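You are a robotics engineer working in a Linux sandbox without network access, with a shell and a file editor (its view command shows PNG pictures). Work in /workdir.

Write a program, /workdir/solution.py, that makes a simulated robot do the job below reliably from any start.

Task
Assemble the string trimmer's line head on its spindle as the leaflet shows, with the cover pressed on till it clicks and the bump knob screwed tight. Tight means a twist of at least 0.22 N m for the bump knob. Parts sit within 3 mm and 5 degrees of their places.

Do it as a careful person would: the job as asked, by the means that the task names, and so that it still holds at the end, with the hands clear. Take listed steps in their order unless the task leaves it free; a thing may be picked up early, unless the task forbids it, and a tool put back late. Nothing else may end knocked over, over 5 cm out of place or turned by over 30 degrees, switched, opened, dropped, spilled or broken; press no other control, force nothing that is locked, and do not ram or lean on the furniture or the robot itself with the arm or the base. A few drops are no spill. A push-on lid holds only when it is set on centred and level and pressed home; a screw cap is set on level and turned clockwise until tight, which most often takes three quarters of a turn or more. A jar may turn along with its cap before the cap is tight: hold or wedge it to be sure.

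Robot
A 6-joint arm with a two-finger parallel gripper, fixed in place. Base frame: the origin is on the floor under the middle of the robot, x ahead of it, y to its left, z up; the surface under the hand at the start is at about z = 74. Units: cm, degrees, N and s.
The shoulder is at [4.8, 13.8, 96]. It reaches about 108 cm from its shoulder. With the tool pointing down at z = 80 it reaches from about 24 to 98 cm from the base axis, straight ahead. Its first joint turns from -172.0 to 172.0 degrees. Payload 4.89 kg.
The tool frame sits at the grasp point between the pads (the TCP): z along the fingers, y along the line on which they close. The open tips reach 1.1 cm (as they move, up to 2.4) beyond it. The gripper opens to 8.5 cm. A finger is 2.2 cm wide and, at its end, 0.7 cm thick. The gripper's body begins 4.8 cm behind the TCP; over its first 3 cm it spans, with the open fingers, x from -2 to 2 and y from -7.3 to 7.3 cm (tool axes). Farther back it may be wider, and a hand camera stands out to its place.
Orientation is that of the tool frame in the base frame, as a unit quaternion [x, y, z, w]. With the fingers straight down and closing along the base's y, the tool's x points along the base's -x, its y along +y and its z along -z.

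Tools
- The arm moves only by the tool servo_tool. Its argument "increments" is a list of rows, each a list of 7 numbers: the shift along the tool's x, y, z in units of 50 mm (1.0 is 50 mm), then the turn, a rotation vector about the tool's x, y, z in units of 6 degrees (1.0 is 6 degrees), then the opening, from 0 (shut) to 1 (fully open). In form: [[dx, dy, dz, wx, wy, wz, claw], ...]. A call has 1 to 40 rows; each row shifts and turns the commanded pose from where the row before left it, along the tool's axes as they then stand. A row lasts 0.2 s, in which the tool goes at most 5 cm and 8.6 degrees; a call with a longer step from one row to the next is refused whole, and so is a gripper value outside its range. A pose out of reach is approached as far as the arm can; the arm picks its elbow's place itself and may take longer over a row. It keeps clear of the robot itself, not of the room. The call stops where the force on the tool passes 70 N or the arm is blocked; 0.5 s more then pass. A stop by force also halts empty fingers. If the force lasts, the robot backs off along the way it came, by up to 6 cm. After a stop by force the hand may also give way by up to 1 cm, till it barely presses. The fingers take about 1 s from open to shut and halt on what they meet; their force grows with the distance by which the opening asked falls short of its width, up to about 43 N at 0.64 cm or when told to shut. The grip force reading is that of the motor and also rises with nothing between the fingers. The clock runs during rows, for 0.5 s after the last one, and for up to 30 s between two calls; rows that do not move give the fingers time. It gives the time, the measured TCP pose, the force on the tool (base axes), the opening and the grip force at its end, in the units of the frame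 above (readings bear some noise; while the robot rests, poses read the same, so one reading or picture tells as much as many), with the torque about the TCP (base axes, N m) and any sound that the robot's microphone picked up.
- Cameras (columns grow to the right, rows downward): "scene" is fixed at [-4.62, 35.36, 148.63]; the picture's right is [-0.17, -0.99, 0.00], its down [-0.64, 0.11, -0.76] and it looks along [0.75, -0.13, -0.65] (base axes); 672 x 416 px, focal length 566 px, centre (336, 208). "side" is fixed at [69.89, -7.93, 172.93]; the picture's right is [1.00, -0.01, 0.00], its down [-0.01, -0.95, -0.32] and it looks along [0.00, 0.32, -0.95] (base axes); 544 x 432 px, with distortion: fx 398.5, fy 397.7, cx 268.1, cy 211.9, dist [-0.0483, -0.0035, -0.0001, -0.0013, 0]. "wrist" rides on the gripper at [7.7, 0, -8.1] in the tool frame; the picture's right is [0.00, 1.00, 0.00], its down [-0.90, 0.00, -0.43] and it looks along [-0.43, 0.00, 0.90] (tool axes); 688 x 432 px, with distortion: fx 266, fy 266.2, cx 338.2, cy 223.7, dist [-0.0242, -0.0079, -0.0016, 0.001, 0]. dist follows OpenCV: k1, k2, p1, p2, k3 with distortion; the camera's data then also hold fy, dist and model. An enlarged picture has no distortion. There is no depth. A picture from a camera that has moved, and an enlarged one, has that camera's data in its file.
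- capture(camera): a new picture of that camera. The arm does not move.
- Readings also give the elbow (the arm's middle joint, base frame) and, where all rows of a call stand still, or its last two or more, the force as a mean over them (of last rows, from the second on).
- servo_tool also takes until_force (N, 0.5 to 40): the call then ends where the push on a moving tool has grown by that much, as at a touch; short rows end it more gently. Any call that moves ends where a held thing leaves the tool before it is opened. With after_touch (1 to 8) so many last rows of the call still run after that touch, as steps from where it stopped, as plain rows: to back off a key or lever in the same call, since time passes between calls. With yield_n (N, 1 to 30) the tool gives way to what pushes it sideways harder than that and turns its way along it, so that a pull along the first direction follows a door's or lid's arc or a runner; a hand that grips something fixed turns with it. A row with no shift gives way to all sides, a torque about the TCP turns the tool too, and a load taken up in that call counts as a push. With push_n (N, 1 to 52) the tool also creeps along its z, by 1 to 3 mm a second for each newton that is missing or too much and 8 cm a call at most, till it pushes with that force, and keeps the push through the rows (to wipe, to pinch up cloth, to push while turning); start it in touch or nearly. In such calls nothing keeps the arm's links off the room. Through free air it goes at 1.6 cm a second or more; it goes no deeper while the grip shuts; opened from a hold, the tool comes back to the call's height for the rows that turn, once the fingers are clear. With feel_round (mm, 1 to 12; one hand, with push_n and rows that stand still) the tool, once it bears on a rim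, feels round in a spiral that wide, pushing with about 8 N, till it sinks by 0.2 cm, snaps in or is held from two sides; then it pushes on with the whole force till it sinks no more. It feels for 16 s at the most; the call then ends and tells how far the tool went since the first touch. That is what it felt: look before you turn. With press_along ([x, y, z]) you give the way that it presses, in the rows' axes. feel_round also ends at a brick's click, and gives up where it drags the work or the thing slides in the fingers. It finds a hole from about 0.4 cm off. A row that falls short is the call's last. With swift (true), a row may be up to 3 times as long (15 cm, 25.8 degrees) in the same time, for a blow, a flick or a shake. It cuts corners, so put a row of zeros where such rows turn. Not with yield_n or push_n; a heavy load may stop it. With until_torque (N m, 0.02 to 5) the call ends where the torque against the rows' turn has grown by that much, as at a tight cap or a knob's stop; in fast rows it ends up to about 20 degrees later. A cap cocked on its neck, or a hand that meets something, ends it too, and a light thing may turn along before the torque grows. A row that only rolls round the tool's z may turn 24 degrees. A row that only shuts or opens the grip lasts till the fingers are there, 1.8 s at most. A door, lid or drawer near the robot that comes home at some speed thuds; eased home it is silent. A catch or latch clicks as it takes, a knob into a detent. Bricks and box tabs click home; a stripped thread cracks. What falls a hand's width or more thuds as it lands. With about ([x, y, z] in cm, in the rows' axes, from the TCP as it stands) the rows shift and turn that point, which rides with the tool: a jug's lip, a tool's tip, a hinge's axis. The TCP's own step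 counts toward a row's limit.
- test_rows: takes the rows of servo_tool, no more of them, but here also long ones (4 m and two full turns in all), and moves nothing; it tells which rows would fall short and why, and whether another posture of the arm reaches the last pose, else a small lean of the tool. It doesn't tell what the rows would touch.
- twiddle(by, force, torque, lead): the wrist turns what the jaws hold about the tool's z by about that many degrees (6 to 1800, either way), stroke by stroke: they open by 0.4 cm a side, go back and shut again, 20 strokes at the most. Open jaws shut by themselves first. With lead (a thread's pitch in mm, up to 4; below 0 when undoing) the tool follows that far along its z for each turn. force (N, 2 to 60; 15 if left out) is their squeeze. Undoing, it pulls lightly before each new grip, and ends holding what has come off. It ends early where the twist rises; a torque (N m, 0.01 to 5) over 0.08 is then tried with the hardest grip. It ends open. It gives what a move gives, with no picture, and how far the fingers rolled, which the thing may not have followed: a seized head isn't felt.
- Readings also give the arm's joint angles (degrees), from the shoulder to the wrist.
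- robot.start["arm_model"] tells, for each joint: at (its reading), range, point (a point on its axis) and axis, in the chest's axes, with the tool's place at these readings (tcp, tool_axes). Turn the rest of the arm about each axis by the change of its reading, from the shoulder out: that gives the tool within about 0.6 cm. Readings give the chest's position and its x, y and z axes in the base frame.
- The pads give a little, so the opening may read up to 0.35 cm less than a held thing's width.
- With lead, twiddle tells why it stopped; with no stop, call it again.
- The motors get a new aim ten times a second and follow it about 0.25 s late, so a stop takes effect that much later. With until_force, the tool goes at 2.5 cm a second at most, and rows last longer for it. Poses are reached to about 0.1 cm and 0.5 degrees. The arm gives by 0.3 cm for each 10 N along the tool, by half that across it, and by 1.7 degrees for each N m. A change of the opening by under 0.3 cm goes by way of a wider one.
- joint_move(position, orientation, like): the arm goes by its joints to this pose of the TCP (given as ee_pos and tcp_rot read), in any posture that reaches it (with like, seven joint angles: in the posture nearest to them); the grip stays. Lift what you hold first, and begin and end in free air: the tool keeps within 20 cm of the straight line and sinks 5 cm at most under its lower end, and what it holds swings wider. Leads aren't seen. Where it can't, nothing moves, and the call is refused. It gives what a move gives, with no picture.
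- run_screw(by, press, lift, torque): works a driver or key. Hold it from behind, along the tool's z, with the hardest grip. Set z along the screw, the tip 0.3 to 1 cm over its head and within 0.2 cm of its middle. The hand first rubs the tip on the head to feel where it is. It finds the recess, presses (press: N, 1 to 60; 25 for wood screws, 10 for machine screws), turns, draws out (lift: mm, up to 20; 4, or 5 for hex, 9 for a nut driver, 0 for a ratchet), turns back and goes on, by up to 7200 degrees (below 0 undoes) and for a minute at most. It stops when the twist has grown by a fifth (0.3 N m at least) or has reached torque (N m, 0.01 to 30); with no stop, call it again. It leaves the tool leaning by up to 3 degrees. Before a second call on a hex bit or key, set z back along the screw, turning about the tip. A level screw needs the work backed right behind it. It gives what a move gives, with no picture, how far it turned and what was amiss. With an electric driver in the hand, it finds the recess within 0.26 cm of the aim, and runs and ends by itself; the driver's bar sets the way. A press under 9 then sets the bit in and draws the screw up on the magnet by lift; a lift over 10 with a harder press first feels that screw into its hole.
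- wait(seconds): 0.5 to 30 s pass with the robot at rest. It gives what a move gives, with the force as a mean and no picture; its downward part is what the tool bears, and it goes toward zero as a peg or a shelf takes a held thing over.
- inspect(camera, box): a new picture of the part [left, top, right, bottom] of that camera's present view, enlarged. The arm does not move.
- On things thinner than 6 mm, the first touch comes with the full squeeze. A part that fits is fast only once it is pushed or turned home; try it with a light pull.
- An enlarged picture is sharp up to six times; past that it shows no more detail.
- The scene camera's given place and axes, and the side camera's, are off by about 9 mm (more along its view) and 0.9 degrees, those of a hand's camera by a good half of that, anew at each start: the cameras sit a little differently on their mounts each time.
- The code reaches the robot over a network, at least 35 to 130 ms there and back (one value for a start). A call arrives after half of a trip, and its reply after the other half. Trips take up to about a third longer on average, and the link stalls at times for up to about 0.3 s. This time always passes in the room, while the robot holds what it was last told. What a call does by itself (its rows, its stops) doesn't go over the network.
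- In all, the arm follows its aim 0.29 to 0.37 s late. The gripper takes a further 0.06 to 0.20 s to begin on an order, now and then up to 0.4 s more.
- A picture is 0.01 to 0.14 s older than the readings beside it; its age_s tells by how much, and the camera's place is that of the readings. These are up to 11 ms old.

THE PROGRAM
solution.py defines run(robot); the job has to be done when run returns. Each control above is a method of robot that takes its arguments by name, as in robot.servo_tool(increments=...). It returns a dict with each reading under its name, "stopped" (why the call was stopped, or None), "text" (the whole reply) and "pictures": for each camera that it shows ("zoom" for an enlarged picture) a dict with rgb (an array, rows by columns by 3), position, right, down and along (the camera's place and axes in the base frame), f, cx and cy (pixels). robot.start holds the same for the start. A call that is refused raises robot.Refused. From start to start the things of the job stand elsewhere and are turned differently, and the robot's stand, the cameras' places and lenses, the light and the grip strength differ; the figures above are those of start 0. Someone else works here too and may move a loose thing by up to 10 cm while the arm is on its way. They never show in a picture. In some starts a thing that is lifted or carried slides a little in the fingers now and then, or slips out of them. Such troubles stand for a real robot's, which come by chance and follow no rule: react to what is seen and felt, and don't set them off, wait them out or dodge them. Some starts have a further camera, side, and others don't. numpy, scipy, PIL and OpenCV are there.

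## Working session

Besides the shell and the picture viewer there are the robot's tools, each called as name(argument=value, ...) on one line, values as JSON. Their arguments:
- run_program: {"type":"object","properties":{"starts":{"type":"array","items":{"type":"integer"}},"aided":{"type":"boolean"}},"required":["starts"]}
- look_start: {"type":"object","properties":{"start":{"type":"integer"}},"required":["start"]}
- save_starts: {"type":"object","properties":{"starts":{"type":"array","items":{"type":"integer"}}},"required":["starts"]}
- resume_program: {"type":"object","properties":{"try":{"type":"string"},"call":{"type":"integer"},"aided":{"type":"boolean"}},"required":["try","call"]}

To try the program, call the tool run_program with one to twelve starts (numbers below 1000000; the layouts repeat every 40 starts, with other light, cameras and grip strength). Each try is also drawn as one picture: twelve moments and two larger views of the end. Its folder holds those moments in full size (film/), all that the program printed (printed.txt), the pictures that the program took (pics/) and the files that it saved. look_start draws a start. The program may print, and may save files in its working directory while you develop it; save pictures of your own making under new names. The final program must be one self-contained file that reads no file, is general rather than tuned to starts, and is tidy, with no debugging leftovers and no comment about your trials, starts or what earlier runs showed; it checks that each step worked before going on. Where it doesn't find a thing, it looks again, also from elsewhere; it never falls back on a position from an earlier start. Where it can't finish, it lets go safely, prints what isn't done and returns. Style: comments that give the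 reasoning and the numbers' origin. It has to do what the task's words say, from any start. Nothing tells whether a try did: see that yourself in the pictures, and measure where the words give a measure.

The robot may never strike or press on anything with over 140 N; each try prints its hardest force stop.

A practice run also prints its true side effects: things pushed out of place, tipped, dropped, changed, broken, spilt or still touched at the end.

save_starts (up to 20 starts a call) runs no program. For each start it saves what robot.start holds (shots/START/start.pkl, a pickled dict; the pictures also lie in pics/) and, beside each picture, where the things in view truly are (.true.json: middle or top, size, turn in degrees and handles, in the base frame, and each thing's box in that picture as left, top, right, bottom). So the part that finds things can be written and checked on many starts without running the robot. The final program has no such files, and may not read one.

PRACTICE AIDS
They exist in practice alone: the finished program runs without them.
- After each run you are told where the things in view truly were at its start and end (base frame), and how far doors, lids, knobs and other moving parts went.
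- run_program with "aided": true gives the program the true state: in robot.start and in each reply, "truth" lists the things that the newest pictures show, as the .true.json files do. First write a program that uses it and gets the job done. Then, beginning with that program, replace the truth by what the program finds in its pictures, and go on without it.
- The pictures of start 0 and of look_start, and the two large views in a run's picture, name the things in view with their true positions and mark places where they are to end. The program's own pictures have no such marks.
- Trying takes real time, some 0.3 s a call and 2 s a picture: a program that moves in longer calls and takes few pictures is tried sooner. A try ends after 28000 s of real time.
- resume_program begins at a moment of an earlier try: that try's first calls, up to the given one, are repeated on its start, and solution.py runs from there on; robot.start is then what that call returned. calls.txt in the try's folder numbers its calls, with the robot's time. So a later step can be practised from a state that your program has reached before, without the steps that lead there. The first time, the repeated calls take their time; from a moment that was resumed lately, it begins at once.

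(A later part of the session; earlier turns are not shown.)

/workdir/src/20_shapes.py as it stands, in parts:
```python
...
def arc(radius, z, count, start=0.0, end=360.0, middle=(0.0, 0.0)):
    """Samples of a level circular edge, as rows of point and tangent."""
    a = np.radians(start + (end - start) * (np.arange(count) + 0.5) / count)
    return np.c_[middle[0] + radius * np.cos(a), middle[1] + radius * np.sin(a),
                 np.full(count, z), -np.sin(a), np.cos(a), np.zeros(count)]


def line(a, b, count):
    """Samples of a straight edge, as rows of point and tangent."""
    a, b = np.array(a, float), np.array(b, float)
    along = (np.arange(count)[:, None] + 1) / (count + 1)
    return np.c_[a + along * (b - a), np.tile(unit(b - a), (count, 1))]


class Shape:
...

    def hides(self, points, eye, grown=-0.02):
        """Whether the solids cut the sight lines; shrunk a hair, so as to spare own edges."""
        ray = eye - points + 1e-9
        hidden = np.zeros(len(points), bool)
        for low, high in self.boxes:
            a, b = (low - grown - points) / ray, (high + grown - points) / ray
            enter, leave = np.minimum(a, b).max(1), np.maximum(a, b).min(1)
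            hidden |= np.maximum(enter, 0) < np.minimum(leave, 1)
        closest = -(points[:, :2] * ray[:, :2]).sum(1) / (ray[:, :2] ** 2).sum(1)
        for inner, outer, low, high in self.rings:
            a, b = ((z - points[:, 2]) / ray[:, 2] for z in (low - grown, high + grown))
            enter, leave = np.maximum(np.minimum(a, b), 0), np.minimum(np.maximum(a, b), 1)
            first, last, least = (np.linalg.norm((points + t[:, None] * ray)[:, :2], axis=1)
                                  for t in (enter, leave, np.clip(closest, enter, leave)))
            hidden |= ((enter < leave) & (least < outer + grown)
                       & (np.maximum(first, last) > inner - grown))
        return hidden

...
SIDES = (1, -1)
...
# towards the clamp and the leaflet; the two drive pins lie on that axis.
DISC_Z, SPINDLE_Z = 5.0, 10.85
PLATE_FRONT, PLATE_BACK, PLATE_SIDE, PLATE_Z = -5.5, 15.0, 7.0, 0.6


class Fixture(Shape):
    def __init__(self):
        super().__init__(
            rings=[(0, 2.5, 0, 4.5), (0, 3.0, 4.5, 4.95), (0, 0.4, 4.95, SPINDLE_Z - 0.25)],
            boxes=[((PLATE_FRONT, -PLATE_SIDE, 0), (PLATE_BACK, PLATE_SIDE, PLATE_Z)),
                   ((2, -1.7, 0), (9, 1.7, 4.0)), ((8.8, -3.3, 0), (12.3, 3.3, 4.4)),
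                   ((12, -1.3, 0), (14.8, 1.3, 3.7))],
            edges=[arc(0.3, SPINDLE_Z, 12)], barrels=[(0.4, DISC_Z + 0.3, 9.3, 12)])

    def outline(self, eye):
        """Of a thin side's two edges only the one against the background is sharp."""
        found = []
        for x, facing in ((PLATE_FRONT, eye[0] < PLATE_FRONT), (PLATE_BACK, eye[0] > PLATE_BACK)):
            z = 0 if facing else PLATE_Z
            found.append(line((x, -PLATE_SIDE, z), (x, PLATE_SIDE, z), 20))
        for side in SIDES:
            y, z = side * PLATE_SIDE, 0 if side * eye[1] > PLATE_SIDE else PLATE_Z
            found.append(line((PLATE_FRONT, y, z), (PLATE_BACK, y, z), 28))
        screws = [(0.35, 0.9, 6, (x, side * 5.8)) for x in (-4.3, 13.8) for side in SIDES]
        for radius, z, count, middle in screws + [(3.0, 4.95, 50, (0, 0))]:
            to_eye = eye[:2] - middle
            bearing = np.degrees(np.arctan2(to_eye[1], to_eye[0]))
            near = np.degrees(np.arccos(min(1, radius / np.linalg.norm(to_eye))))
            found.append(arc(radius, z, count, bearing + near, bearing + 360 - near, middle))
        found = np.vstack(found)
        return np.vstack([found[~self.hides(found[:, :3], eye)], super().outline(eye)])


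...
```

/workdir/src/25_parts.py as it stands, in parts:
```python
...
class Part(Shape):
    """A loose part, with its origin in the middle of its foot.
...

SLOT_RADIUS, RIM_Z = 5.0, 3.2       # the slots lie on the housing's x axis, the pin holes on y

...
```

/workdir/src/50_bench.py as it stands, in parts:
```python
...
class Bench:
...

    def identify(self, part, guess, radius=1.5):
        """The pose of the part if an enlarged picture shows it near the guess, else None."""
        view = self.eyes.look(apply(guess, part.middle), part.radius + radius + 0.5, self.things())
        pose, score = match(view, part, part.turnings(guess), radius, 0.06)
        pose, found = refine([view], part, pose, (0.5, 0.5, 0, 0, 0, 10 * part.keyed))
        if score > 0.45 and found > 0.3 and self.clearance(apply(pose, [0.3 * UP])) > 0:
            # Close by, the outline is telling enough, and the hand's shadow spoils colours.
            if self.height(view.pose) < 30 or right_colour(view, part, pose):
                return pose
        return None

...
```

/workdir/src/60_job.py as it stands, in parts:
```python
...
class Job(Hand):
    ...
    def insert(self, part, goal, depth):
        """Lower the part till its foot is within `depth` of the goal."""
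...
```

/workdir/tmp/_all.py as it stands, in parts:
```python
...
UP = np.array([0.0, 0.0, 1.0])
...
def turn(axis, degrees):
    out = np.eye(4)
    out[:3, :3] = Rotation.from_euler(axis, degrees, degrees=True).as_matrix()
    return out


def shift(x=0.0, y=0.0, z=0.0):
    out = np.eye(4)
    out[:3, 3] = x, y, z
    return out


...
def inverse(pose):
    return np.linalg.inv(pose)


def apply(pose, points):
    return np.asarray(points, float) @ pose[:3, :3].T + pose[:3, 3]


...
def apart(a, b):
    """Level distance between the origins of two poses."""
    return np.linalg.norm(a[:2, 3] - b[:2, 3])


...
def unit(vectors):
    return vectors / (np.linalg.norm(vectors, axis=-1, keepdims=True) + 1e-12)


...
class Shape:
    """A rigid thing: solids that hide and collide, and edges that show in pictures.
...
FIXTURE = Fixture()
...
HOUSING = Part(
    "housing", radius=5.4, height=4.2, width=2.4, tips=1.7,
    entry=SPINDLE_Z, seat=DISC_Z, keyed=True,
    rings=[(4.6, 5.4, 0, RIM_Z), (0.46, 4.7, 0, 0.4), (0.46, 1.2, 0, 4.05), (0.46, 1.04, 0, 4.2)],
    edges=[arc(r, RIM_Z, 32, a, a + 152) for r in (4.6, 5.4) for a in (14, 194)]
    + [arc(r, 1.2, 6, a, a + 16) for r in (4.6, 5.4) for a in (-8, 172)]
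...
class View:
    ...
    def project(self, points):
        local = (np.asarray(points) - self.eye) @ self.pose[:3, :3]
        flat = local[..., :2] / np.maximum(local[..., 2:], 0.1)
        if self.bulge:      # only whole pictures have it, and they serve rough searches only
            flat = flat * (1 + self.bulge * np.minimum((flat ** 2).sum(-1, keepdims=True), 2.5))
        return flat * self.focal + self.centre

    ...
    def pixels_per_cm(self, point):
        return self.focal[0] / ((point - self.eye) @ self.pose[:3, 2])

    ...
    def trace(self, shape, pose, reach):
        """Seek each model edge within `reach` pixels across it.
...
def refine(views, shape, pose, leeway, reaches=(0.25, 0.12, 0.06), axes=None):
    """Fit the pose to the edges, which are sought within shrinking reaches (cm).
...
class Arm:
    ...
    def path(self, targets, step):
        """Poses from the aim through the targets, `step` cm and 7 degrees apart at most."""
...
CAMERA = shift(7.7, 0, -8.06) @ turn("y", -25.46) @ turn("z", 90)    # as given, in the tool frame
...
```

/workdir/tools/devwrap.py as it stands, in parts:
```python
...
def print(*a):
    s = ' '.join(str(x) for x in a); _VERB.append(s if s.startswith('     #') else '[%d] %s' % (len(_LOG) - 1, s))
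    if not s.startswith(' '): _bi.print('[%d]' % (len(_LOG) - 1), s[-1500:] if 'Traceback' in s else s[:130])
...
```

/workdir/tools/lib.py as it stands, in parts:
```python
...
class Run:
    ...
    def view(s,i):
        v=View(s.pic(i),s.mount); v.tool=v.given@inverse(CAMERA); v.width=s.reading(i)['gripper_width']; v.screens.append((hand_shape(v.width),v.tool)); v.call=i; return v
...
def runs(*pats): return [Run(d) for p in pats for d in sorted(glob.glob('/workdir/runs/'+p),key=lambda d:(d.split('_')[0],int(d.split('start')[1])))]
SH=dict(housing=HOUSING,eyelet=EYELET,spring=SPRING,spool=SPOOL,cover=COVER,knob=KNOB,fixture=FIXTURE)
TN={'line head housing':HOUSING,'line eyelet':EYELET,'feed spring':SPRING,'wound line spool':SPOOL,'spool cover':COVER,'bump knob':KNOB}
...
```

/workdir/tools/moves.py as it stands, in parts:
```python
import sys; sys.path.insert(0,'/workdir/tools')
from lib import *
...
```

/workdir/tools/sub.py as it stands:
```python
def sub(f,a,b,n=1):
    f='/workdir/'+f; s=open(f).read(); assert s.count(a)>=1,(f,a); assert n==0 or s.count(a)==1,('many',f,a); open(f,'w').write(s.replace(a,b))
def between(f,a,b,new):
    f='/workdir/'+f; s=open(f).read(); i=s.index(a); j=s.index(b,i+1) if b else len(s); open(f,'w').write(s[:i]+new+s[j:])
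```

run_program(starts=[9,10,11,12,13,14,15,16,17,18,19], aided=true)

```text
start 9: the program ran to its end; ended at 515 s after 206 calls; force stops 0; side effects: none; picture: runs/017_start9/film.png
truly, at the start (base frame, cm): line head housing middle [57.7, 51.9, 76.1], turned 42.0 degrees; line eyelet middle [47.7, 54.4, 75.0], turned -160.0 degrees; line eyelet middle [30.5, 44.8, 75.0], turned -180.0 degrees; feed spring middle [24.4, 50.5, 74.7], turned -42.0 degrees; wound line spool middle [86.4, 9.9, 76.0], turned 93.0 degrees; spool cover middle [67.7, 18.6, 75.0], turned 155.0 degrees; bump knob middle [74.8, 45.7, 75.1], turned 111.0 degrees; throttle cable guide middle [25.2, 62.6, 74.9], turned -40.0 degrees; vibration damper middle [30.4, 69.3, 74.9], turned -45.0 degrees; stop switch middle [20.6, 69.1, 74.9], turned -75.0 degrees; handle thumb screw middle [37.6, 75.5, 76.3], turned -45.0 degrees; vibration damper middle [25.4, 74.3, 74.9], turned -45.0 degrees
truly, at the end (base frame, cm): line head housing middle [61.5, 34.7, 81.1], turned -45.0 degrees; line eyelet middle [65.0, 31.2, 81.2], turned 135.0 degrees; line eyelet middle [58.0, 38.3, 81.2], turned 135.0 degrees; feed spring middle [61.5, 34.8, 80.1], turned -42.0 degrees; wound line spool middle [61.5, 34.7, 81.8], turned 92.0 degrees; spool cover middle [61.5, 34.7, 82.6], turned 152.0 degrees; bump knob middle [61.5, 34.7, 84.9], turned 81.0 degrees; leaflet middle [86.5, 57.6, 87.3], turned -49.0 degrees
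[150] Setback: a move was cut short (stopped in row 8: the held thing left the tool; the commanded pose is now the measured one)
[206] left []
[206] cpu 20.8 calls 207 time 514.6

start 10: the program ran to its end; ended at 493 s after 192 calls; force stops 0; side effects: none; picture: runs/017_start10/film.png
truly, at the start (base frame, cm): line head housing middle [4.8, 72.9, 76.1], turned 61.0 degrees; line eyelet middle [31.1, 80.8, 75.0], turned -176.0 degrees; line eyelet middle [1.5, 59.3, 75.0], turned 86.0 degrees; feed spring middle [10.1, 59.1, 74.7], turned -104.0 degrees; wound line spool middle [50.7, 51.7, 76.0], turned -135.0 degrees; spool cover middle [54.8, 75.2, 75.0], turned 106.0 degrees; bump knob middle [18.1, 63.5, 75.1], turned -94.0 degrees; vibration damper middle [-17.5, 65.5, 74.9], turned 0.0 degrees; throttle cable guide middle [-16.4, 57.1, 74.9], turned 5.0 degrees; handle thumb screw middle [-16.8, 75.0, 76.3], turned 0.0 degrees; vibration damper middle [-24.5, 65.5, 74.9], turned 0.0 degrees; handle thumb screw middle [-23.2, 75.0, 76.3], turned 0.0 degrees; stop switch middle [-24.3, 58.4, 74.9], turned -30.0 degrees; screw block middle [-20.0, 75.0, 75.3], turned 0.0 degrees; lower handle shell middle [-45.1, 66.9, 76.3], turned 0.0 degrees
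truly, at the end (base frame, cm): line head housing middle [29.0, 63.1, 81.1], turned 0.0 degrees; line eyelet middle [34.0, 63.1, 81.2], turned 180.0 degrees; line eyelet middle [24.0, 63.0, 81.2], turned -1.0 degrees; feed spring middle [29.0, 63.1, 80.1], turned -104.0 degrees; wound line spool middle [29.0, 63.0, 81.8], turned -135.0 degrees; spool cover middle [29.0, 63.1, 82.6], turned 106.0 degrees; bump knob middle [29.0, 63.0, 84.9], turned -45.0 degrees; leaflet middle [28.6, 95.5, 87.3], turned -3.0 degrees
[192] left []
[192] cpu 16.5 calls 193 time 493.3

start 11: the program ran to its end; ended at 558 s after 217 calls; force stops 0; side effects: none; picture: runs/017_start11/film.png
truly, at the start (base frame, cm): line head housing middle [11.4, 66.0, 76.1], turned 125.0 degrees; line eyelet middle [-11.0, 46.3, 75.0], turned -61.0 degrees; line eyelet middle [21.8, 51.4, 75.0], turned -39.0 degrees; feed spring middle [-6.9, 53.4, 74.7], turned -15.0 degrees; wound line spool middle [53.6, 49.6, 76.0], turned -111.0 degrees; spool cover middle [60.1, 69.1, 75.0], turned 3.0 degrees; bump knob middle [41.7, 44.5, 75.1], turned 129.0 degrees
truly, at the end (base frame, cm): line head housing middle [29.0, 58.0, 81.1], turned -179.0 degrees; line eyelet middle [34.0, 58.0, 81.2], turned 1.0 degrees; line eyelet middle [24.1, 57.9, 81.2], turned 1.0 degrees; feed spring middle [28.9, 58.1, 80.1], turned -15.0 degrees; wound line spool middle [29.0, 58.1, 81.8], turned -111.0 degrees; spool cover middle [29.0, 58.0, 82.6], turned 3.0 degrees; bump knob middle [29.0, 58.0, 84.9], turned 105.0 degrees; leaflet middle [18.0, 85.4, 87.3], turned 0.0 degrees
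[217] left []
[217] cpu 15.8 calls 218 time 558.0

start 12: the program ran to its end; ended at 519 s after 214 calls; force stops 0; side effects: none; picture: runs/017_start12/film.png
truly, at the start (base frame, cm): line head housing middle [46.5, 59.7, 76.1], turned 90.0 degrees; line eyelet middle [69.7, 49.8, 75.0], turned 165.0 degrees; line eyelet middle [52.6, 48.7, 75.0], turned 170.0 degrees; feed spring middle [63.1, 49.2, 74.7], turned 30.0 degrees; wound line spool middle [101.5, 20.5, 76.0], turned -112.0 degrees; spool cover middle [89.1, 36.5, 75.0], turned 77.0 degrees; bump knob middle [79.4, 24.0, 75.1], turned -31.0 degrees; throttle cable guide middle [35.8, 66.1, 74.9], turned -40.0 degrees; stop switch middle [31.2, 72.6, 74.9], turned -75.0 degrees
truly, at the end (base frame, cm): line head housing middle [72.1, 38.2, 81.1], turned 135.0 degrees; feed spring middle [72.1, 38.2, 80.1], turned 30.0 degrees; wound line spool middle [72.1, 38.2, 81.8], turned -112.0 degrees; spool cover middle [72.1, 38.2, 82.6], turned 77.0 degrees; bump knob middle [72.1, 38.2, 84.9], turned -64.0 degrees; leaflet middle [101.2, 58.7, 87.3], turned -43.0 degrees
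[214] left []
[214] cpu 17.0 calls 215 time 518.7

start 13: the program ran to its end; ended at 108 s after 59 calls; force stops 0; side effects: lh housing is still touched; picture: runs/017_start13/film.png
truly, at the start (base frame, cm): line head housing middle [65.2, 49.5, 76.1], turned -156.0 degrees; line eyelet middle [52.7, 57.3, 75.0], turned -88.0 degrees; line eyelet middle [40.8, 53.7, 75.0], turned -99.0 degrees; feed spring middle [57.0, 26.9, 74.7], turned 48.0 degrees; wound line spool middle [93.6, 14.6, 76.0], turned 165.0 degrees; spool cover middle [84.8, 28.1, 75.0], turned 179.0 degrees; bump knob middle [49.4, 36.7, 75.1], turned -9.0 degrees; throttle cable guide middle [32.3, 62.5, 74.9], turned -40.0 degrees; stop switch middle [27.7, 69.1, 74.9], turned -75.0 degrees; vibration damper middle [37.5, 69.3, 74.9], turned -45.0 degrees; vibration damper middle [32.5, 74.2, 74.9], turned -45.0 degrees
truly, at the end (base frame, cm): line head housing middle [68.5, 34.7, 81.1], turned 135.0 degrees; line eyelet middle [52.7, 57.3, 75.0], turned -88.0 degrees; line eyelet middle [40.8, 53.7, 75.0], turned -99.0 degrees; feed spring middle [57.0, 26.9, 74.7], turned 48.0 degrees; wound line spool middle [93.6, 14.6, 76.0], turned 165.0 degrees; spool cover middle [84.8, 28.1, 75.0], turned 179.0 degrees; bump knob middle [49.4, 36.7, 75.1], turned -9.0 degrees; leaflet middle [95.3, 49.8, 87.3], turned -48.0 degrees
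[59] Traceback (most recent call last):
  File "solution.py", line 1239, in run
    try: _run(_Proxy(robot))
         ~~~~^^^^^^^^^^^^^^^
  File "solution.py", line 1188, in run
    job.assemble()
    ~~~~~~~~~~~~^^
  File "solution.py", line 1178, in assemble
    self.fit(self.todo[0])
    ~~~~~~~~^^^^^^^^^^^^^^
  File "solution.py", line 1259, in _fit2
    print(' FIT', part.name); _EV.append(dict(kind='fit', call=len(_LOG), shape=part.name)); return _fit(self, part)
                                                                                                    ~~~~^^^^^^^^^^^^
  File "solution.py", line 1152, in fit
    self.insert(part, goal, {EYELET: 1.25, KNOB: 0.7}.get(part, 0))
    ~~~~~~~~~~~^^^^^^^^^^^^^^^^^^^^^^^^^^^^^^^^^^^^^^^^^^^^^^^^^^^^
  File "solution.py", line 1129, in insert
    raise RuntimeError(f"the {part.name} would not go in")
RuntimeError: the housing would not go in

[59] cpu 8.2 calls 60 time 108.4

start 14: the program ran to its end; ended at 531 s after 236 calls; force stops 0; side effects: none; picture: runs/017_start14/film.png
truly, at the start (base frame, cm): line head housing middle [60.3, 4.5, 76.1], turned 105.0 degrees; line eyelet middle [65.0, 14.1, 75.0], turned -31.0 degrees; line eyelet middle [51.7, -14.7, 75.0], turned -35.0 degrees; feed spring middle [49.3, -1.9, 74.7], turned 21.0 degrees; wound line spool middle [58.1, -43.3, 76.0], turned 28.0 degrees; spool cover middle [64.0, -25.4, 75.0], turned 33.0 degrees; bump knob middle [83.3, -38.0, 75.1], turned 8.0 degrees; throttle cable guide middle [52.1, 36.4, 74.9], turned -85.0 degrees; vibration damper middle [60.5, 37.5, 74.9], turned -90.0 degrees; handle thumb screw middle [70.0, 36.8, 76.3], turned -90.0 degrees; screw block middle [70.0, 40.0, 75.3],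 turned -90.0 degrees; handle thumb screw middle [70.0, 43.2, 76.3], turned -90.0 degrees; stop switch middle [53.4, 44.2, 74.9], turned -120.0 degrees; vibration damper middle [60.5, 44.5, 74.9], turned -90.0 degrees
truly, at the end (base frame, cm): line head housing middle [58.0, -9.0, 81.1], turned 91.0 degrees; line eyelet middle [58.1, -14.0, 81.2], turned -89.0 degrees; line eyelet middle [57.9, -4.0, 81.2], turned -89.0 degrees; feed spring middle [58.0, -9.0, 80.1], turned 21.0 degrees; wound line spool middle [58.0, -9.0, 81.8], turned 28.0 degrees; spool cover middle [58.0, -9.0, 82.6], turned 33.0 degrees; bump knob middle [58.0, -9.0, 84.9], turned -81.0 degrees; leaflet middle [87.0, -11.1, 87.3], turned -88.0 degrees
[236] left []
[236] cpu 22.9 calls 237 time 531.3

start 15: the program ran to its end; ended at 552 s after 232 calls; force stops 0; side effects: none; picture: runs/017_start15/film.png
truly, at the start (base frame, cm): line head housing middle [12.1, 68.9, 76.1], turned 1.0 degrees; line eyelet middle [24.3, 61.5, 75.0], turned -14.0 degrees; line eyelet middle [5.7, 83.8, 75.0], turned -40.0 degrees; feed spring middle [31.1, 55.7, 74.7], turned -20.0 degrees; wound line spool middle [73.2, 53.9, 76.0], turned 23.0 degrees; spool cover middle [60.8, 71.1, 75.0], turned 37.0 degrees; bump knob middle [44.1, 75.8, 75.1], turned 162.0 degrees; throttle cable guide middle [-11.4, 57.1, 74.9], turned 5.0 degrees; vibration damper middle [-12.5, 65.5, 74.9], turned 0.0 degrees; handle thumb screw middle [-11.8, 75.0, 76.3], turned 0.0 degrees; screw block middle [-15.0, 75.0, 75.3], turned 0.0 degrees; handle thumb screw middle [-18.2, 75.0, 76.3], turned 0.0 degrees; stop switch middle [-19.3, 58.4, 74.9], turned -30.0 degrees; vibration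 damper middle [-19.5, 65.5, 74.9], turned 0.0 degrees
truly, at the end (base frame, cm): line head housing middle [34.0, 63.0, 81.1], turned 0.0 degrees; line eyelet middle [39.1, 63.0, 81.2], turned -1.0 degrees; line eyelet middle [29.1, 63.1, 81.2], turned 1.0 degrees; feed spring middle [34.0, 62.9, 80.1], turned -18.0 degrees; wound line spool middle [34.0, 63.1, 81.8], turned 23.0 degrees; spool cover middle [34.0, 63.0, 82.6], turned 37.0 degrees; bump knob middle [34.0, 63.0, 84.9], turned -143.0 degrees; leaflet middle [39.2, 95.0, 87.3], turned 9.0 degrees
truly, parts that move: left bar clamp release button slides from 0 (shut) to 5 (open) mm: -0 at the start, -0 to -0 on the way, -0 at the end; left bar clamp sliding jaw slides from 200 (shut) to -100 (open) mm: -0 at the start, -0 to -0 on the way, -0 at the end
[232] left []
[232] cpu 28.3 calls 233 time 551.8

start 16: the program ran to its end; ended at 519 s after 227 calls; force stops 0; side effects: none; picture: runs/017_start16/film.png
truly, at the start (base frame, cm): line head housing middle [58.3, 36.7, 76.1], turned -95.0 degrees; line eyelet middle [43.7, 37.0, 75.0], turned 163.0 degrees; line eyelet middle [48.1, 55.7, 75.0], turned 167.0 degrees; feed spring middle [86.6, 25.6, 74.7], turned -91.0 degrees; wound line spool middle [91.6, 5.4, 76.0], turned 173.0 degrees; spool cover middle [100.8, 19.3, 75.0], turned 142.0 degrees; bump knob middle [69.5, 21.8, 75.1], turned 143.0 degrees; throttle cable guide middle [35.8, 59.0, 74.9], turned -40.0 degrees; stop switch middle [31.2, 65.5, 74.9], turned -75.0 degrees; vibration damper middle [41.0, 65.8, 74.9], turned -45.0 degrees
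truly, at the end (base frame, cm): line head housing middle [72.2, 31.1, 81.1], turned -44.0 degrees; line eyelet middle [75.7, 27.7, 81.2], turned 136.0 degrees; line eyelet middle [68.6, 34.6, 81.2], turned 136.0 degrees; feed spring middle [72.2, 31.2, 80.1], turned -91.0 degrees; wound line spool middle [72.2, 31.2, 81.8], turned 173.0 degrees; spool cover middle [72.2, 31.1, 82.6], turned 142.0 degrees; bump knob middle [72.1, 31.1, 84.9], turned 97.0 degrees; leaflet middle [99.4, 54.8, 87.3], turned -48.0 degrees
[227] left []
[227] cpu 17.3 calls 228 time 518.9

start 17: the program ran to its end; ended at 520 s after 210 calls; force stops 0; side effects: none; picture: runs/017_start17/film.png
truly, at the start (base frame, cm): line head housing middle [62.7, 46.4, 76.1], turned 45.0 degrees; line eyelet middle [53.4, 52.5, 75.0], turned 121.0 degrees; line eyelet middle [31.9, 52.0, 75.0], turned 144.0 degrees; feed spring middle [69.8, 54.8, 74.7], turned 73.0 degrees; wound line spool middle [80.2, 17.4, 76.0], turned -126.0 degrees; spool cover middle [87.9, 30.7, 75.0], turned 176.0 degrees; bump knob middle [92.8, -1.6, 75.1], turned -28.0 degrees; throttle cable guide middle [32.3, 62.5, 74.9], turned -40.0 degrees; stop switch middle [27.7, 69.1, 74.9], turned -75.0 degrees; vibration damper middle [37.5, 69.3, 74.9], turned -45.0 degrees
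truly, at the end (base frame, cm): line head housing middle [68.6, 34.7, 81.1], turned 136.0 degrees; line eyelet middle [65.1, 38.2, 81.2], turned 136.0 degrees; line eyelet middle [72.2, 31.3, 81.2], turned 136.0 degrees; feed spring middle [68.6, 34.8, 80.1], turned 74.0 degrees; wound line spool middle [68.6, 34.7, 81.8], turned -126.0 degrees; spool cover middle [68.6, 34.7, 82.6], turned 177.0 degrees; bump knob middle [68.6, 34.6, 84.9], turned -66.0 degrees; leaflet middle [89.9, 58.9, 87.3], turned -50.0 degrees
truly, parts that move: left bar clamp release button slides from 0 (shut) to 5 (open) mm: -0 at the start, -0 to -0 on the way, -0 at the end; left bar clamp sliding jaw slides from 200 (shut) to -100 (open) mm: -0 at the start, -0 to -0 on the way, -0 at the end
[210] left []
[210] cpu 16.6 calls 211 time 519.9

start 18: the program ran to its end; ended at 572 s after 242 calls; force stops 0; side effects: none; picture: runs/017_start18/film.png
truly, at the start (base frame, cm): line head housing middle [9.5, 71.4, 76.1], turned 76.0 degrees; line eyelet middle [-0.1, 71.4, 75.0], turned 58.0 degrees; line eyelet middle [34.7, 53.7, 75.0], turned -6.0 degrees; feed spring middle [39.7, 58.8, 74.7], turned 56.0 degrees; wound line spool middle [69.2, 66.1, 76.0], turned 99.0 degrees; spool cover middle [47.1, 75.8, 75.0], turned -8.0 degrees; bump knob middle [60.8, 76.1, 75.1], turned -10.0 degrees
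truly, at the end (base frame, cm): line head housing middle [29.0, 68.1, 81.1], turned -1.0 degrees; line eyelet middle [34.0, 67.9, 81.2], turned 0.0 degrees; line eyelet middle [24.0, 68.1, 81.2], turned -1.0 degrees; feed spring middle [28.9, 68.1, 80.1], turned 55.0 degrees; wound line spool middle [29.0, 68.1, 81.8], turned 100.0 degrees; spool cover middle [29.0, 68.1, 82.6], turned -8.0 degrees; bump knob middle [29.0, 68.0, 84.9], turned -41.0 degrees; leaflet middle [33.5, 103.2, 87.3], turned 0.0 degrees
truly, parts that move: left bar clamp release button slides from 0 (shut) to 5 (open) mm: -0 at the start, -0 to -0 on the way, -0 at the end; left bar clamp sliding jaw slides from 200 (shut) to -100 (open) mm: -0 at the start, -0 to -0 on the way, -0 at the end
[242] left []
[242] cpu 20.2 calls 243 time 572.1

start 19: the program ran to its end; ended at 540 s after 234 calls; force stops 0; side effects: none; picture: runs/017_start19/film.png
truly, at the start (base frame, cm): line head housing middle [0.7, 77.0, 76.1], turned -16.0 degrees; line eyelet middle [-2.8, 65.7, 75.0], turned -94.0 degrees; line eyelet middle [2.6, 59.4, 75.0], turned 140.0 degrees; feed spring middle [32.9, 64.4, 74.7], turned -140.0 degrees; wound line spool middle [45.3, 60.7, 76.0], turned -15.0 degrees; spool cover middle [50.3, 85.7, 75.0], turned -134.0 degrees; bump knob middle [28.5, 57.5, 75.1], turned -139.0 degrees
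truly, at the end (base frame, cm): line head housing middle [24.0, 68.0, 81.1], turned 0.0 degrees; line eyelet middle [19.0, 68.0, 81.2], turned 180.0 degrees; line eyelet middle [29.0, 68.0, 81.2], turned 180.0 degrees; feed spring middle [24.0, 68.1, 80.1], turned 131.0 degrees; wound line spool middle [24.0, 68.0, 81.8], turned -15.0 degrees; spool cover middle [24.0, 68.0, 82.6], turned -134.0 degrees; bump knob middle [24.0, 68.0, 84.9], turned -170.0 degrees; leaflet middle [10.8, 99.2, 87.3], turned 1.0 degrees
[50] Setback: the housing has been moved
[234] left []
[234] cpu 25.5 calls 235 time 540.0
```

```bash
cd /workdir && sed -n 4,30p runs/017_start13/verbose.txt | cut -c1-200 | head -22; cat > tools/t_inhand.py <<'E'
import sys,re,glob
import numpy as np
np.set_printoptions(precision=2,suppress=True,linewidth=200)
S={}; PL={}; LF={}
for d in sum((sorted(glob.glob('/workdir/runs/'+p)) for p in sys.argv[1:]),[]):
    part=None; first=None
    for l in open(d+'/verbose.txt'):
        if 'FIT' in l: part=l.split()[-1]
        if ' hold ' in l: first=None; proper='True' in l
        n=[float(x) for x in re.findall(r'-?\d+\.?\d*',l)]
        if 'inhand' in l:
            v=np.array(n[2:9])[[0,2,4,5,6]]
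            if first is None:
                first=v
                if proper: S.setdefault(part,[]).append(v)
            else:
                dv=v-first; perp=dv[0]*.8+dv[1]*.6
                if abs(perp)>0.06 or np.hypot(*dv[:2])>0.15 or abs(dv[2])>2.5 or abs(dv[3])>0.7 or dv[4]<-0.2: print(d[-11:],int(n[0]),part,dv)
        if 'placed' in l: PL.setdefault(part,[]).append(n[1:8])
        if '  left' in l: LF.setdefault(part,[]).append(n[1])
for k,v in S.items(): print(k,np.mean(v,0),np.std(v,0))
for k,v in PL.items(): print('placed',k,np.mean(v,0),np.std(v,0),np.min(v,0)[-1])
for k,v in LF.items(): print('left',k,np.sort(v))
E
python tools/t_inhand.py '016*' '017*'
```

```text
[39]    survey 15 calls housing(8,13) knob(-12,15) spring(-14,3) eyelet(-6,33) eyelet(5,27) cover(7,-16) spool(3,-32)
[39]    hold lean 0 swing 69 w 2.4 room 3.81 proper True
[41]    hold lean 0 swing 69 w 2.4 room 3.79 proper True
     #44 t61 servo {'until_force': 5} [65.24, 49.47, 78.03] F [-0.2, 0.3, -0.2] w 4.4 {}
[47]    inhand 2.43 [-0.018  0.     0.081] [0.    0.123 0.02 ] 0.94
[49]    inhand 2.43 [-0.041  0.     0.311] [-0.     0.003  0.052] 0.72
     #50 t68 servo {'until_force': 5} [68.6, 34.68, 89.34] F [0.7, 0.0, -0.6] w 2.43 {}
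[51]    inhand 2.43 [-0.04   0.     0.309] [0.    0.002 0.121] 0.73
     #52 t75 servo {'until_force': 5} [68.57, 34.66, 83.7] F [-0.5, 0.3, 0.8] w 2.43 {'stopped': "stopped in row 31: the force on the tool changed by as much as was asked; the commanded pose now lies 
[52]    left 0.67 [-0.015  0.007]
     #53 t87 servo {'push_n': 8, 'feel_round': 3} [68.58, 34.56, 83.25] F [0.1, 0.9, 0.1] w 2.43 {'stopped': 'stopped in row 6: it sank and bears again, or is held from two sides; the commanded pose i
[53]    FEEL 0.22 [-0.005 -0.093]
     #54 t88 servo {'until_force': 5} [68.61, 34.63, 83.24] F [-2.3, 1.4, 0.4] w 2.43 {'stopped': "stopped in row 3: the force on the tool changed by as much as was asked; the commanded pose now lies 
[54]    left 0.21 [ 0.025 -0.023]
     #55 t94 servo {'push_n': 8, 'feel_round': 3} [68.61, 34.72, 83.22] F [-0.7, -0.1, 1.6] w 2.43 {'stopped': 'stopped in row 6: it sank and bears again, or is held from two sides; the commanded pose
[55]    FEEL 0.19 [0.025 0.067]
     #56 t95 servo {'until_force': 5} [68.63, 34.69, 83.23] F [0.8, 0.3, 1.0] w 2.43 {'stopped': "stopped in row 3: the force on the tool changed by as much as was asked; the commanded pose now lies o
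[56]    left 0.20 [0.045 0.037]
     #57 t101 servo {'push_n': 8, 'feel_round': 3} [68.64, 34.61, 83.21] F [0.2, 0.0, 0.7] w 2.43 {'stopped': 'stopped in row 6: it sank and bears again, or is held from two sides; the commanded pose 
[57]    FEEL 0.18 [ 0.055 -0.043]
     #58 t102 servo {'until_force': 5} [68.63, 34.63, 83.21] F [-2.1, 0.3, 0.3] w 2.43 {'stopped': "stopped in row 3: the force on the tool changed by as much as was asked; the commanded pose now lies
[58]    left 0.18 [ 0.045 -0.023]
/016_start2 74 eyelet [-0.11  0.11 -1.12 -0.    0.14]
/016_start3 106 housing [-0.04  0.    0.37 -0.88  0.04]
/016_start3 109 housing [-0.05  0.02  0.19 -0.94  0.08]
/016_start4 99 eyelet [-0.11  0.11  0.34  0.    0.  ]
/016_start6 149 spool [ 0.04  0.12  1.4   0.   -0.02]
/016_start6 153 spool [ 0.05  0.1   1.49  0.   -0.07]
/016_start6 170 cover [ 0.01  0.3   0.04  0.   -0.02]
/016_start6 174 cover [0.01 0.3  0.1  0.   0.  ]
/016_start6 195 knob [ 0.12 -0.11  1.68  0.   -0.04]
017_start10 90 eyelet [ 0.12  0.02 -0.94  0.   -0.12]
017_start10 98 eyelet [ 0.15 -0.05 -1.25  0.   -0.13]
017_start10 156 cover [-0.05 -0.08  1.5   0.    0.21]
017_start10 158 cover [-0.06 -0.07  1.56  0.    0.2 ]
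017_start12 95 eyelet [ 0.07 -0.03  2.76  0.    0.04]
017_start12 97 eyelet [ 0.08 -0.04  2.86  0.    0.01]
017_start12 153 spool [0.05 0.09 1.24 0.   0.  ]
017_start13 49 housing [-0.02  0.23 -0.12  0.03 -0.22]
017_start13 51 housing [-0.02  0.23 -0.12  0.1  -0.21]
017_start15 113 eyelet [-0.1   0.13  0.94  0.    0.  ]
017_start15 170 spool [ 0.04  0.1   1.24 -0.    0.06]
017_start16 80 eyelet [-0.02  0.19 -0.18  0.   -0.04]
017_start16 83 eyelet [ 0.    0.17 -0.    0.   -0.1 ]
017_start19 103 eyelet [-0.12  0.11 -1.22  0.    0.  ]
017_start19 163 spool [0.04 0.1  1.29 0.   0.07]
017_start19 165 spool [0.04 0.1  1.29 0.   0.08]
/017_start9 93 eyelet [-0.12  0.12 -0.87  0.   -0.03]
housing [-0.02  0.07  0.18  0.08  0.88] [0.02 0.04 0.33 0.32 0.14]
eyelet [-0.1   0.17  0.93  0.    0.92] [0.06 0.06 0.94 0.   0.04]
spring [-0.15  0.18 -0.9   0.    0.96] [0.02 0.02 0.24 0.   0.02]
spool [-0.07 -0.   -1.65  0.    0.67] [0.02 0.04 0.34 0.   0.02]
cover [-0.04  0.09  0.06  0.    0.78] [0.02 0.03 0.39 0.   0.06]
knob [-0.14  0.18 -0.73  0.    0.79] [0.05 0.04 0.87 0.   0.03]
placed housing [ 0.   -0.01 -0.07 -0.01  0.   -0.14  0.93] [0.03 0.04 0.12 0.12 0.09 0.33 0.07] 0.71
placed eyelet [-0.01 -0.   -0.01 -0.07  0.05 -0.22  0.72] [0.04 0.04 0.12 1.11 1.21 1.42 0.24] 0.1
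placed spring [ 0.07  0.03 -0.08  0.01 -1.5   0.    0.75] [0.04 0.05 0.11 1.3  1.44 0.   0.04] 0.66
placed spool [ 0.04  0.   -0.11 -0.03 -0.16  0.    0.73] [0.04 0.04 0.03 0.1  0.07 0.   0.02] 0.7
placed cover [ 0.04  0.   -0.11 -0.02  0.15  0.    0.83] [0.03 0.02 0.02 0.14 0.16 0.   0.05] 0.75
placed knob [-0.01 -0.01 -0.14 -0.52  0.27  0.    0.76] [0.02 0.02 0.02 0.39 0.43 0.   0.04] 0.7
left housing [-0.17 -0.02 -0.02 -0.02 -0.02 -0.01  0.    0.02  0.18  0.2   0.21  0.5   0.67  2.52  4.59  4.6   4.6   4.61  4.61  4.63  4.64  4.72  5.41]
left eyelet [0.92 0.92 0.93 0.94 0.94 0.95 0.95 0.97 0.97 0.97 0.97 0.98 0.98 0.99 0.99 0.99 0.99 1.   1.   1.01 1.01 1.02 1.03 1.04 1.05 1.06 1.07 1.1  1.86 1.87 1.91 1.91 1.91 1.98 2.   2.01 2.34]
left spring [-0.03 -0.02 -0.01 -0.01 -0.01 -0.01 -0.01 -0.   -0.   -0.   -0.   -0.   -0.    0.01  0.01  0.01  0.02  0.03]
left spool [-0.03 -0.02 -0.02 -0.02 -0.01 -0.01  0.   -0.   -0.   -0.    0.   -0.    0.    0.01  0.01  0.03  0.03  0.03]
left cover [-0.    0.   -0.    0.    0.    0.01  0.01  0.01  0.01  0.02  0.02  0.03  0.03  0.03  0.03  0.03  0.04  0.34]
left knob [0.72 0.73 0.74 0.75 0.75 0.75 0.75 0.75 0.75 0.76 0.76 0.76 0.76 0.76 0.77 0.78 0.84 0.98]
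```

```bash
cd /workdir && cat > tools/m_tune.py <<'E'
import sys; sys.path.insert(0,'/workdir/tools')
from lib import *
name=sys.argv[1]; part=SH[name]
groups=[]
for r in runs('016*','017*')[::1]:
    ev=[e for e in r.ev if e['kind']=='refine' and e['shape']==name]
    pk=[e for e in ev if e['where'][-2:]==['pick','identify'] and e['match']>0.5]
    if len(pk)>=2 and apart(pk[-1]['pose'],pk[-2]['pose'])<0.2: groups.append([[r.view(e['calls'][0]) for e in pk[-2:]],pk[-1]['pose'],'pick'])
    cl=[e for e in ev if e['where'][-1]=='pick']
    if cl: groups.append([[r.view(cl[-1]['calls'][0])],cl[-1]['pose'],'close'])
    pl=[e for e in ev if e['where'][-1]=='fit']
    if pl and name not in('eyelet','spring'):
        vs=[r.view(c) for c in pl[0]['calls']]
        for v in vs: v.screens+= [(FIXTURE,r.fix)]+([(HOUSING,r.fix@shift(z=5))] if name=='spool' else [])
        groups.append([vs,pl[0]['guess'],'placed'])
    for g in groups:
        for v in g[0]: v.rgb=None; v.smooth=v.smooth.astype(np.float32)
groups=groups[:45]
print(len(groups))
def variants(E):
    """basis displacements of one edge set"""
    p=E[:,:3]; t=E[:,3:]
    if abs(t[0]-t[-1]).max()>1e-6:
        c=np.zeros(3) if np.ptp(np.hypot(p[:,0],p[:,1]))<1e-6 else p.mean(0)
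        return [unit((p-c)*(1,1,0)),np.tile(UP,(len(p),1))]
    return [np.tile(np.eye(3)[k]*(np.sign(p[0,k]) if k<2 else 1),(len(p),1)) for k in range(3) if abs(t[0,k])<0.5]
def key(E):
    p=E[:,:3]
    if abs(E[0,3:]-E[-1,3:]).max()>1e-6:
        c=np.zeros(3) if np.ptp(np.hypot(p[:,0],p[:,1]))<1e-6 else p.mean(0)
        return ('arc',round(float(np.hypot(*(p[0]-c)[:2])),3),round(float(p[0,2]),3))
    return ('line'+'xyz'[abs(E[0,3:]).argmax()],*np.round(abs(p.mean(0)),3).tolist())
keys=[key(E) for E in part.edges]; K=list(dict.fromkeys(keys))
for it in range(4):
    for g in groups: g[1],f=refine(g[0],part,g[1],(0.3,0.3,0,0,0,3*part.keyed),(0.12,0.06))
    rows=[];  n=2*len(K); per=3
    for gi,(vs,pose,kind) in enumerate(groups):
        for v in vs:
            ppc=v.pixels_per_cm(pose[:3,3])
            for E,k in zip(part.edges,keys):
                sh=Shape(part.rings,part.boxes,[E]); pts,nr,px,st=v.trace(sh,pose,max(2,0.08*ppc)); ok=st>2.5
                if not ok.any(): continue
                idx=[np.abs(E[:,:3]-p).sum(1).argmin() for p in pts[ok]]; pts,nr,px=pts[ok],nr[ok],px[ok]
                f=lambda q,po=pose:((v.project(apply(po,q))-px)*nr).sum(1)/ppc
                r0=f(pts); J=np.zeros((len(pts),n+per*len(groups)),np.float32)
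                for b,B in enumerate(variants(E)): J[:,2*K.index(k)+b]=(f(pts+0.01*B[idx])-r0)/0.01
                for b,T in enumerate((shift(0.01),shift(0,0.01),turn('z',0.1))): J[:,n+per*gi+b]=(f(pts,pose@T)-r0)/0.01
                rows.append((r0,J,np.full(len(r0),K.index(k))))
    r0=np.concatenate([a[0] for a in rows]); J=np.vstack([a[1] for a in rows]); kk=np.concatenate([a[2] for a in rows]); x=np.zeros(J.shape[1])
    for _ in range(12):
        w=1/(1+((r0+J@x)/0.02)**2); x=-np.linalg.solve((J.T*w)@J+np.eye(len(x))*1.0,(J.T*w)@r0)
    for i,(E,k) in enumerate(zip(part.edges,keys)):
        for b,B in enumerate(variants(E)): E[:,:3]+=x[2*K.index(k)+b]*B
res=r0+J@x
for j,k in enumerate(K): print(k,'->',key(part.edges[keys.index(k)])[1:],'n',(kk==j).sum(),'in %.2f'%np.mean(abs(res[kk==j])<0.03) if (kk==j).any() else '')
E
for p in spring spool; do python tools/m_tune.py $p > tmp/$p.txt & done; wait; for p in cover knob; do python tools/m_tune.py $p > tmp/$p.txt & done; wait; for p in housing eyelet; do python tools/m_tune.py $p > tmp/$p.txt & done; wait; tail -n 20 tmp/{spring,spool,cover,knob,housing,eyelet}.txt
```

```text
==> tmp/spring.txt <==
36
('arc', 1.43, 0.07) -> (1.438, 0.015) n 1018 in 0.99
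('arc', 1.43, 1.33) -> (1.439, 1.264) n 1531 in 0.93
('arc', 1.73, 0.07) -> (1.704, 0.073) n 0 
('arc', 1.73, 1.33) -> (1.709, 1.296) n 0 

==> tmp/spool.txt <==
45
('arc', 4.2, 2.18) -> (4.2, 2.028) n 1981 in 0.94
('arc', 4.2, 0.02) -> (4.198, 0.138) n 843 in 0.89
('arc', 1.9, 3.8) -> (1.894, 3.797) n 2307 in 0.86
('arc', 1.7, 4.0) -> (1.755, 3.946) n 2341 in 0.83
('arc', 1.27, 4.0) -> (1.272, 3.878) n 2074 in 0.91

==> tmp/cover.txt <==
45
('arc', 5.85, 0.85) -> (5.849, 0.767) n 2599 in 0.77
('arc', 5.85, 0.0) -> (5.843, -0.106) n 1244 in 0.71
('arc', 2.5, 2.0) -> (2.497, 1.973) n 2616 in 0.74
('arc', 2.05, 2.0) -> (2.046, 1.922) n 2579 in 0.60

==> tmp/knob.txt <==
45
('arc', 2.04, 0.0) -> (2.067, 0.062) n 2142 in 0.60
('arc', 2.04, 1.45) -> (2.027, 1.349) n 2119 in 0.78

==> tmp/housing.txt <==
45
('arc', 4.6, 3.2) -> (4.601, 3.112) n 3884 in 0.89
('arc', 5.4, 3.2) -> (5.395, 3.081) n 1881 in 0.79
('arc', 4.6, 1.2) -> (4.586, 1.131) n 706 in 0.94
('arc', 5.4, 1.2) -> (5.422, 1.184) n 168 in 0.67
('linex', 4.66, 0.86, 3.2) -> (4.66, 0.855, 3.12) n 0 
('linez', 4.52, 0.86, 2.2) -> (4.519, 0.848, 2.2) n 1381 in 0.92
('linez', 5.33, 0.86, 2.2) -> (5.334, 0.858, 2.2) n 314 in 0.89
('arc', 0.37, 0.4) -> (0.362, 0.336) n 0 
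('arc', 1.04, 4.2) -> (1.036, 4.136) n 856 in 0.92
('arc', 1.2, 4.05) -> (1.199, 3.974) n 867 in 0.89
('arc', 0.46, 4.1) -> (0.453, 4.07) n 522 in 0.79

==> tmp/eyelet.txt <==
36
('liney', 0.39, 0.0, 0.015) -> (0.405, 0.0, 0.063) n 536 in 0.96
('linex', 0.0, 1.1, 0.015) -> (0.0, 1.123, 0.004) n 270 in 0.97
('liney', 0.39, 0.0, 1.985) -> (0.393, 0.0, 1.895) n 1065 in 0.92
('linex', 0.0, 1.1, 1.985) -> (0.0, 1.078, 1.958) n 0 
('linez', 0.16, 1.1, 1.0) -> (0.162, 1.069, 1.0) n 1008 in 0.98
('linez', 0.39, 0.79, 1.0) -> (0.4, 0.719, 1.0) n 923 in 0.95
('liney', 0.16, 0.95, 0.0) -> (0.166, 0.95, 0.134) n 429 in 0.99
('linex', 0.28, 0.8, 0.0) -> (0.28, 0.762, 0.003) n 0 
('liney', 0.16, 0.95, 2.0) -> (0.151, 0.95, 1.931) n 863 in 0.94
('linex', 0.28, 0.8, 2.0) -> (0.28, 0.777, 1.96) n 0 
```

```bash
cd /workdir && python - <<'E'
import sys; sys.path.insert(0,'/workdir/tools')
from sub import *
f='src/20_shapes.py'
sub(f,'5.0, 10.85','5.0, 10.9'); sub(f,'7.0, 0.6\n','7.0, 0.65\n')
sub(f,'(0, 3.0, 4.5, 4.95), (0, 0.4, 4.95,','(0, 3.0, 4.5, DISC_Z), (0, 0.4, DISC_Z,')
sub(f,'(0.35, 0.9, 6,','(0.35, 0.95, 6,'); sub(f,'(3.0, 4.95, 50','(3.0, DISC_Z, 50')
sub(f,'grown=-0.02','grown=-0.04')
between('src/25_parts.py','SLOT_RADIUS, RIM_Z',None,'''SLOT_RADIUS, RIM_Z = 5.0, 3.16      # the slots lie on the housing's x axis, the pin holes on y

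HOUSING = Part(
    "housing", radius=5.4, height=4.2, width=2.4, tips=1.7, entry=SPINDLE_Z, seat=DISC_Z,
    keyed=True,
    rings=[(4.6, 5.4, 0, RIM_Z), (0.45, 4.7, 0, 0.4), (0.45, 1.2, 0, 4.03), (0.45, 1.04, 0, 4.19)],
    edges=[arc(r, RIM_Z, 32, a, a + 152) for r in (4.6, 5.4) for a in (14, 194)]
    + [arc(r, 1.2, 6, a, a + 16) for r in (4.6, 5.4) for a in (-8, 172)]
    + [line((s * 4.52, t * 0.86, RIM_Z), (s * 4.8, t * 0.86, RIM_Z), 4) for s, t in CORNERS]
    + [line((s * x, t * 0.86, 1.2), (s * x, t * 0.86, RIM_Z), 6)
       for s, t in CORNERS for x in (4.52, 5.33)]
    + [arc(0.36, 0.4, 20, middle=(0, s * 2.4)) for s in SIDES]
    + [arc(1.04, 4.19, 20), arc(1.2, 4.03, 20), arc(0.45, 4.12, 16)],
    barrels=[(1.2, 1.0, 3.8, 6), (5.4, 0.5, RIM_Z, 4)])

EYELET = Part(
    "eyelet", radius=1.15, height=2.0, width=0.8, tips=1.1, entry=8.2, seat=6.2, keyed=True,
    boxes=[((-0.4, -0.78, 0), (0.4, 0.78, 2)), ((-0.16, -1.08, 0), (0.16, 1.08, 2))],
    edges=[edge for z in (0.07, 1.97) for s in SIDES for edge in (
        line((s * 0.4, -0.8, z), (s * 0.4, 0.8, z), 14),
        line((-0.16, s * 1.08, z), (0.16, s * 1.08, z), 5))]
    + [edge for s, t in CORNERS for edge in (
        line((s * 0.16, t * 1.07, 0), (s * 0.16, t * 1.07, 2), 8),
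        line((s * 0.4, t * 0.74, 0), (s * 0.4, t * 0.74, 2), 8))]
    + [edge for z in (0.07, 1.99) for s, t in CORNERS for edge in (
        line((s * 0.16, t * 0.8, z), (s * 0.16, t * 1.08, z), 4),
        line((s * 0.16, t * 0.78, z), (s * 0.4, t * 0.78, z), 3))])

SPRING = Part(
    "spring", radius=1.75, height=1.4, width=3.45, tips=0.3, entry=9.2, seat=5.4,
    rings=[(1.44, 1.7, 0, 1.33)],
    edges=[arc(r, z, 40) for r in (1.44, 1.7) for z in (0.08, 1.33)],
    barrels=[(1.7, 0.1, 1.3, 4)])

SPOOL = Part(
    "spool", radius=4.2, height=4.0, width=3.8, tips=2.5, entry=9.2, seat=5.8,
    rings=[(1.27, 4.2, 0, 0.2), (1.27, 3.7, 0, 2.1), (1.27, 4.2, 1.95, 2.1), (1.27, 1.9, 0, 3.85),
           (1.27, 1.75, 0, 4.0)],
    edges=[arc(4.2, 2.08, 64), arc(4.2, 0.19, 40), arc(1.9, 3.85, 32), arc(1.75, 4.0, 32),
           arc(1.27, 3.95, 32)],
    barrels=[(1.9, 2.2, 3.8, 5)])

COVER = Part(
    "cover", radius=5.85, height=2.0, width=5.05, tips=1.15, entry=9.2, seat=7.6,
    rings=[(2.05, 5.85, 0, 0.82), (2.05, 2.5, 0, 2.0)],
    edges=[arc(5.85, 0.82, 80), arc(5.85, 0.0, 64), arc(2.5, 2.0, 40), arc(2.05, 2.0, 40)])

KNOB = Part(
    "knob", radius=2.1, height=2.3, width=4.1, tips=0.3, entry=SPINDLE_Z, seat=9.8,
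    rings=[(0, 2.03, 0, 1.4), (0, 1.6, 0, 1.9)],
    edges=[arc(2.05, 0.08, 60), arc(2.03, 1.4, 60)],
    barrels=[(2.04, 0, 1.4, 5)], dome=(1.98, 1.42, 0.85))
''')
E
cat > tools/t_slide.py <<'E'
import sys; sys.path.insert(0,'/workdir/tools')
from lib import *
for r in runs(*sys.argv[1:]):
    first=None
    for e in r.ev:
        if e['kind']=='refine' and e['where'][-1] in('check_hold',):
            c=e['calls'][0]; rep=r.log[c][2]; p=rep['pictures']['zoom']
            g=shift(*p['position']); g[:3,:3]=np.array([p['right'],p['down'],p['along']]).T; tool=g@inverse(CAMERA)
            T=[t for t in rep.get('truth',[]) if TN.get(t['name']) is SH[e['shape']]]
            if not T: continue
            t=min(T,key=lambda t:np.linalg.norm(t['centre']-tool[:3,3])); q=apply(inverse(tool),t['centre'])
            if e['where'][-2]=='pick': first=q
            elif np.linalg.norm(q-first)>0.14: print(r.name,c,e['shape'],(q-first).round(2))
print(t)
E
python tools/t_slide.py '015*' '016*' '017*'
```

```text
015_start0 52 housing [ 0.07  0.14 -0.03]
015_start0 54 housing [0.06 0.12 0.04]
015_start1 119 eyelet [ 0.07 -0.13 -0.04]
015_start3 98 eyelet [-0.03 -0.08  0.17]
015_start3 100 eyelet [-0.09 -0.05  0.15]
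016_start1 96 housing [ 0.09  0.14 -0.06]
016_start1 136 eyelet [ 0.13 -0.09 -0.04]
016_start1 143 eyelet [ 0.13 -0.07 -0.  ]
016_start2 93 eyelet [-0.15 -0.06 -0.  ]
016_start3 280 knob [0.08 0.1  0.05]
016_start5 129 eyelet [ 0.13 -0.06  0.06]
016_start6 170 cover [-0.01 -0.09  0.31]
016_start6 174 cover [0.05 0.01 0.26]
017_start9 56 housing [-0.1  -0.15 -0.05]
017_start9 74 eyelet [-0.17 -0.06 -0.03]
017_start9 76 eyelet [-0.16 -0.05  0.03]
017_start10 49 housing [-0.06 -0.15 -0.04]
017_start10 90 eyelet [-0.04 -0.14  0.3 ]
017_start10 98 eyelet [-0.06 -0.17  0.31]
017_start11 103 eyelet [0.09 0.18 0.05]
017_start11 111 eyelet [ 0.05  0.15 -0.01]
017_start13 49 housing [-0.1  -0.06  0.3 ]
017_start13 51 housing [-0.05 -0.    0.21]
017_start14 220 knob [ 0.14  0.04 -0.01]
017_start15 215 knob [0.12 0.07 0.06]
017_start15 217 knob [0.14 0.02 0.07]
017_start16 80 eyelet [-0.04  0.05  0.18]
017_start16 83 eyelet [0.03 0.03 0.15]
017_start17 57 housing [-0.14  0.05  0.04]
017_start19 143 spring [ 0.07 -0.16 -0.02]
017_start19 145 spring [ 0.03 -0.16 -0.05]
{'name': 'bump knob', 'centre': [24.0, 68.0, 86.4], 'size': [4.2, 4.2, 2.3], 'yaw': -139.0, 'tilt': 0, 'foot_top_z': [85.2, 87.5]}
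```

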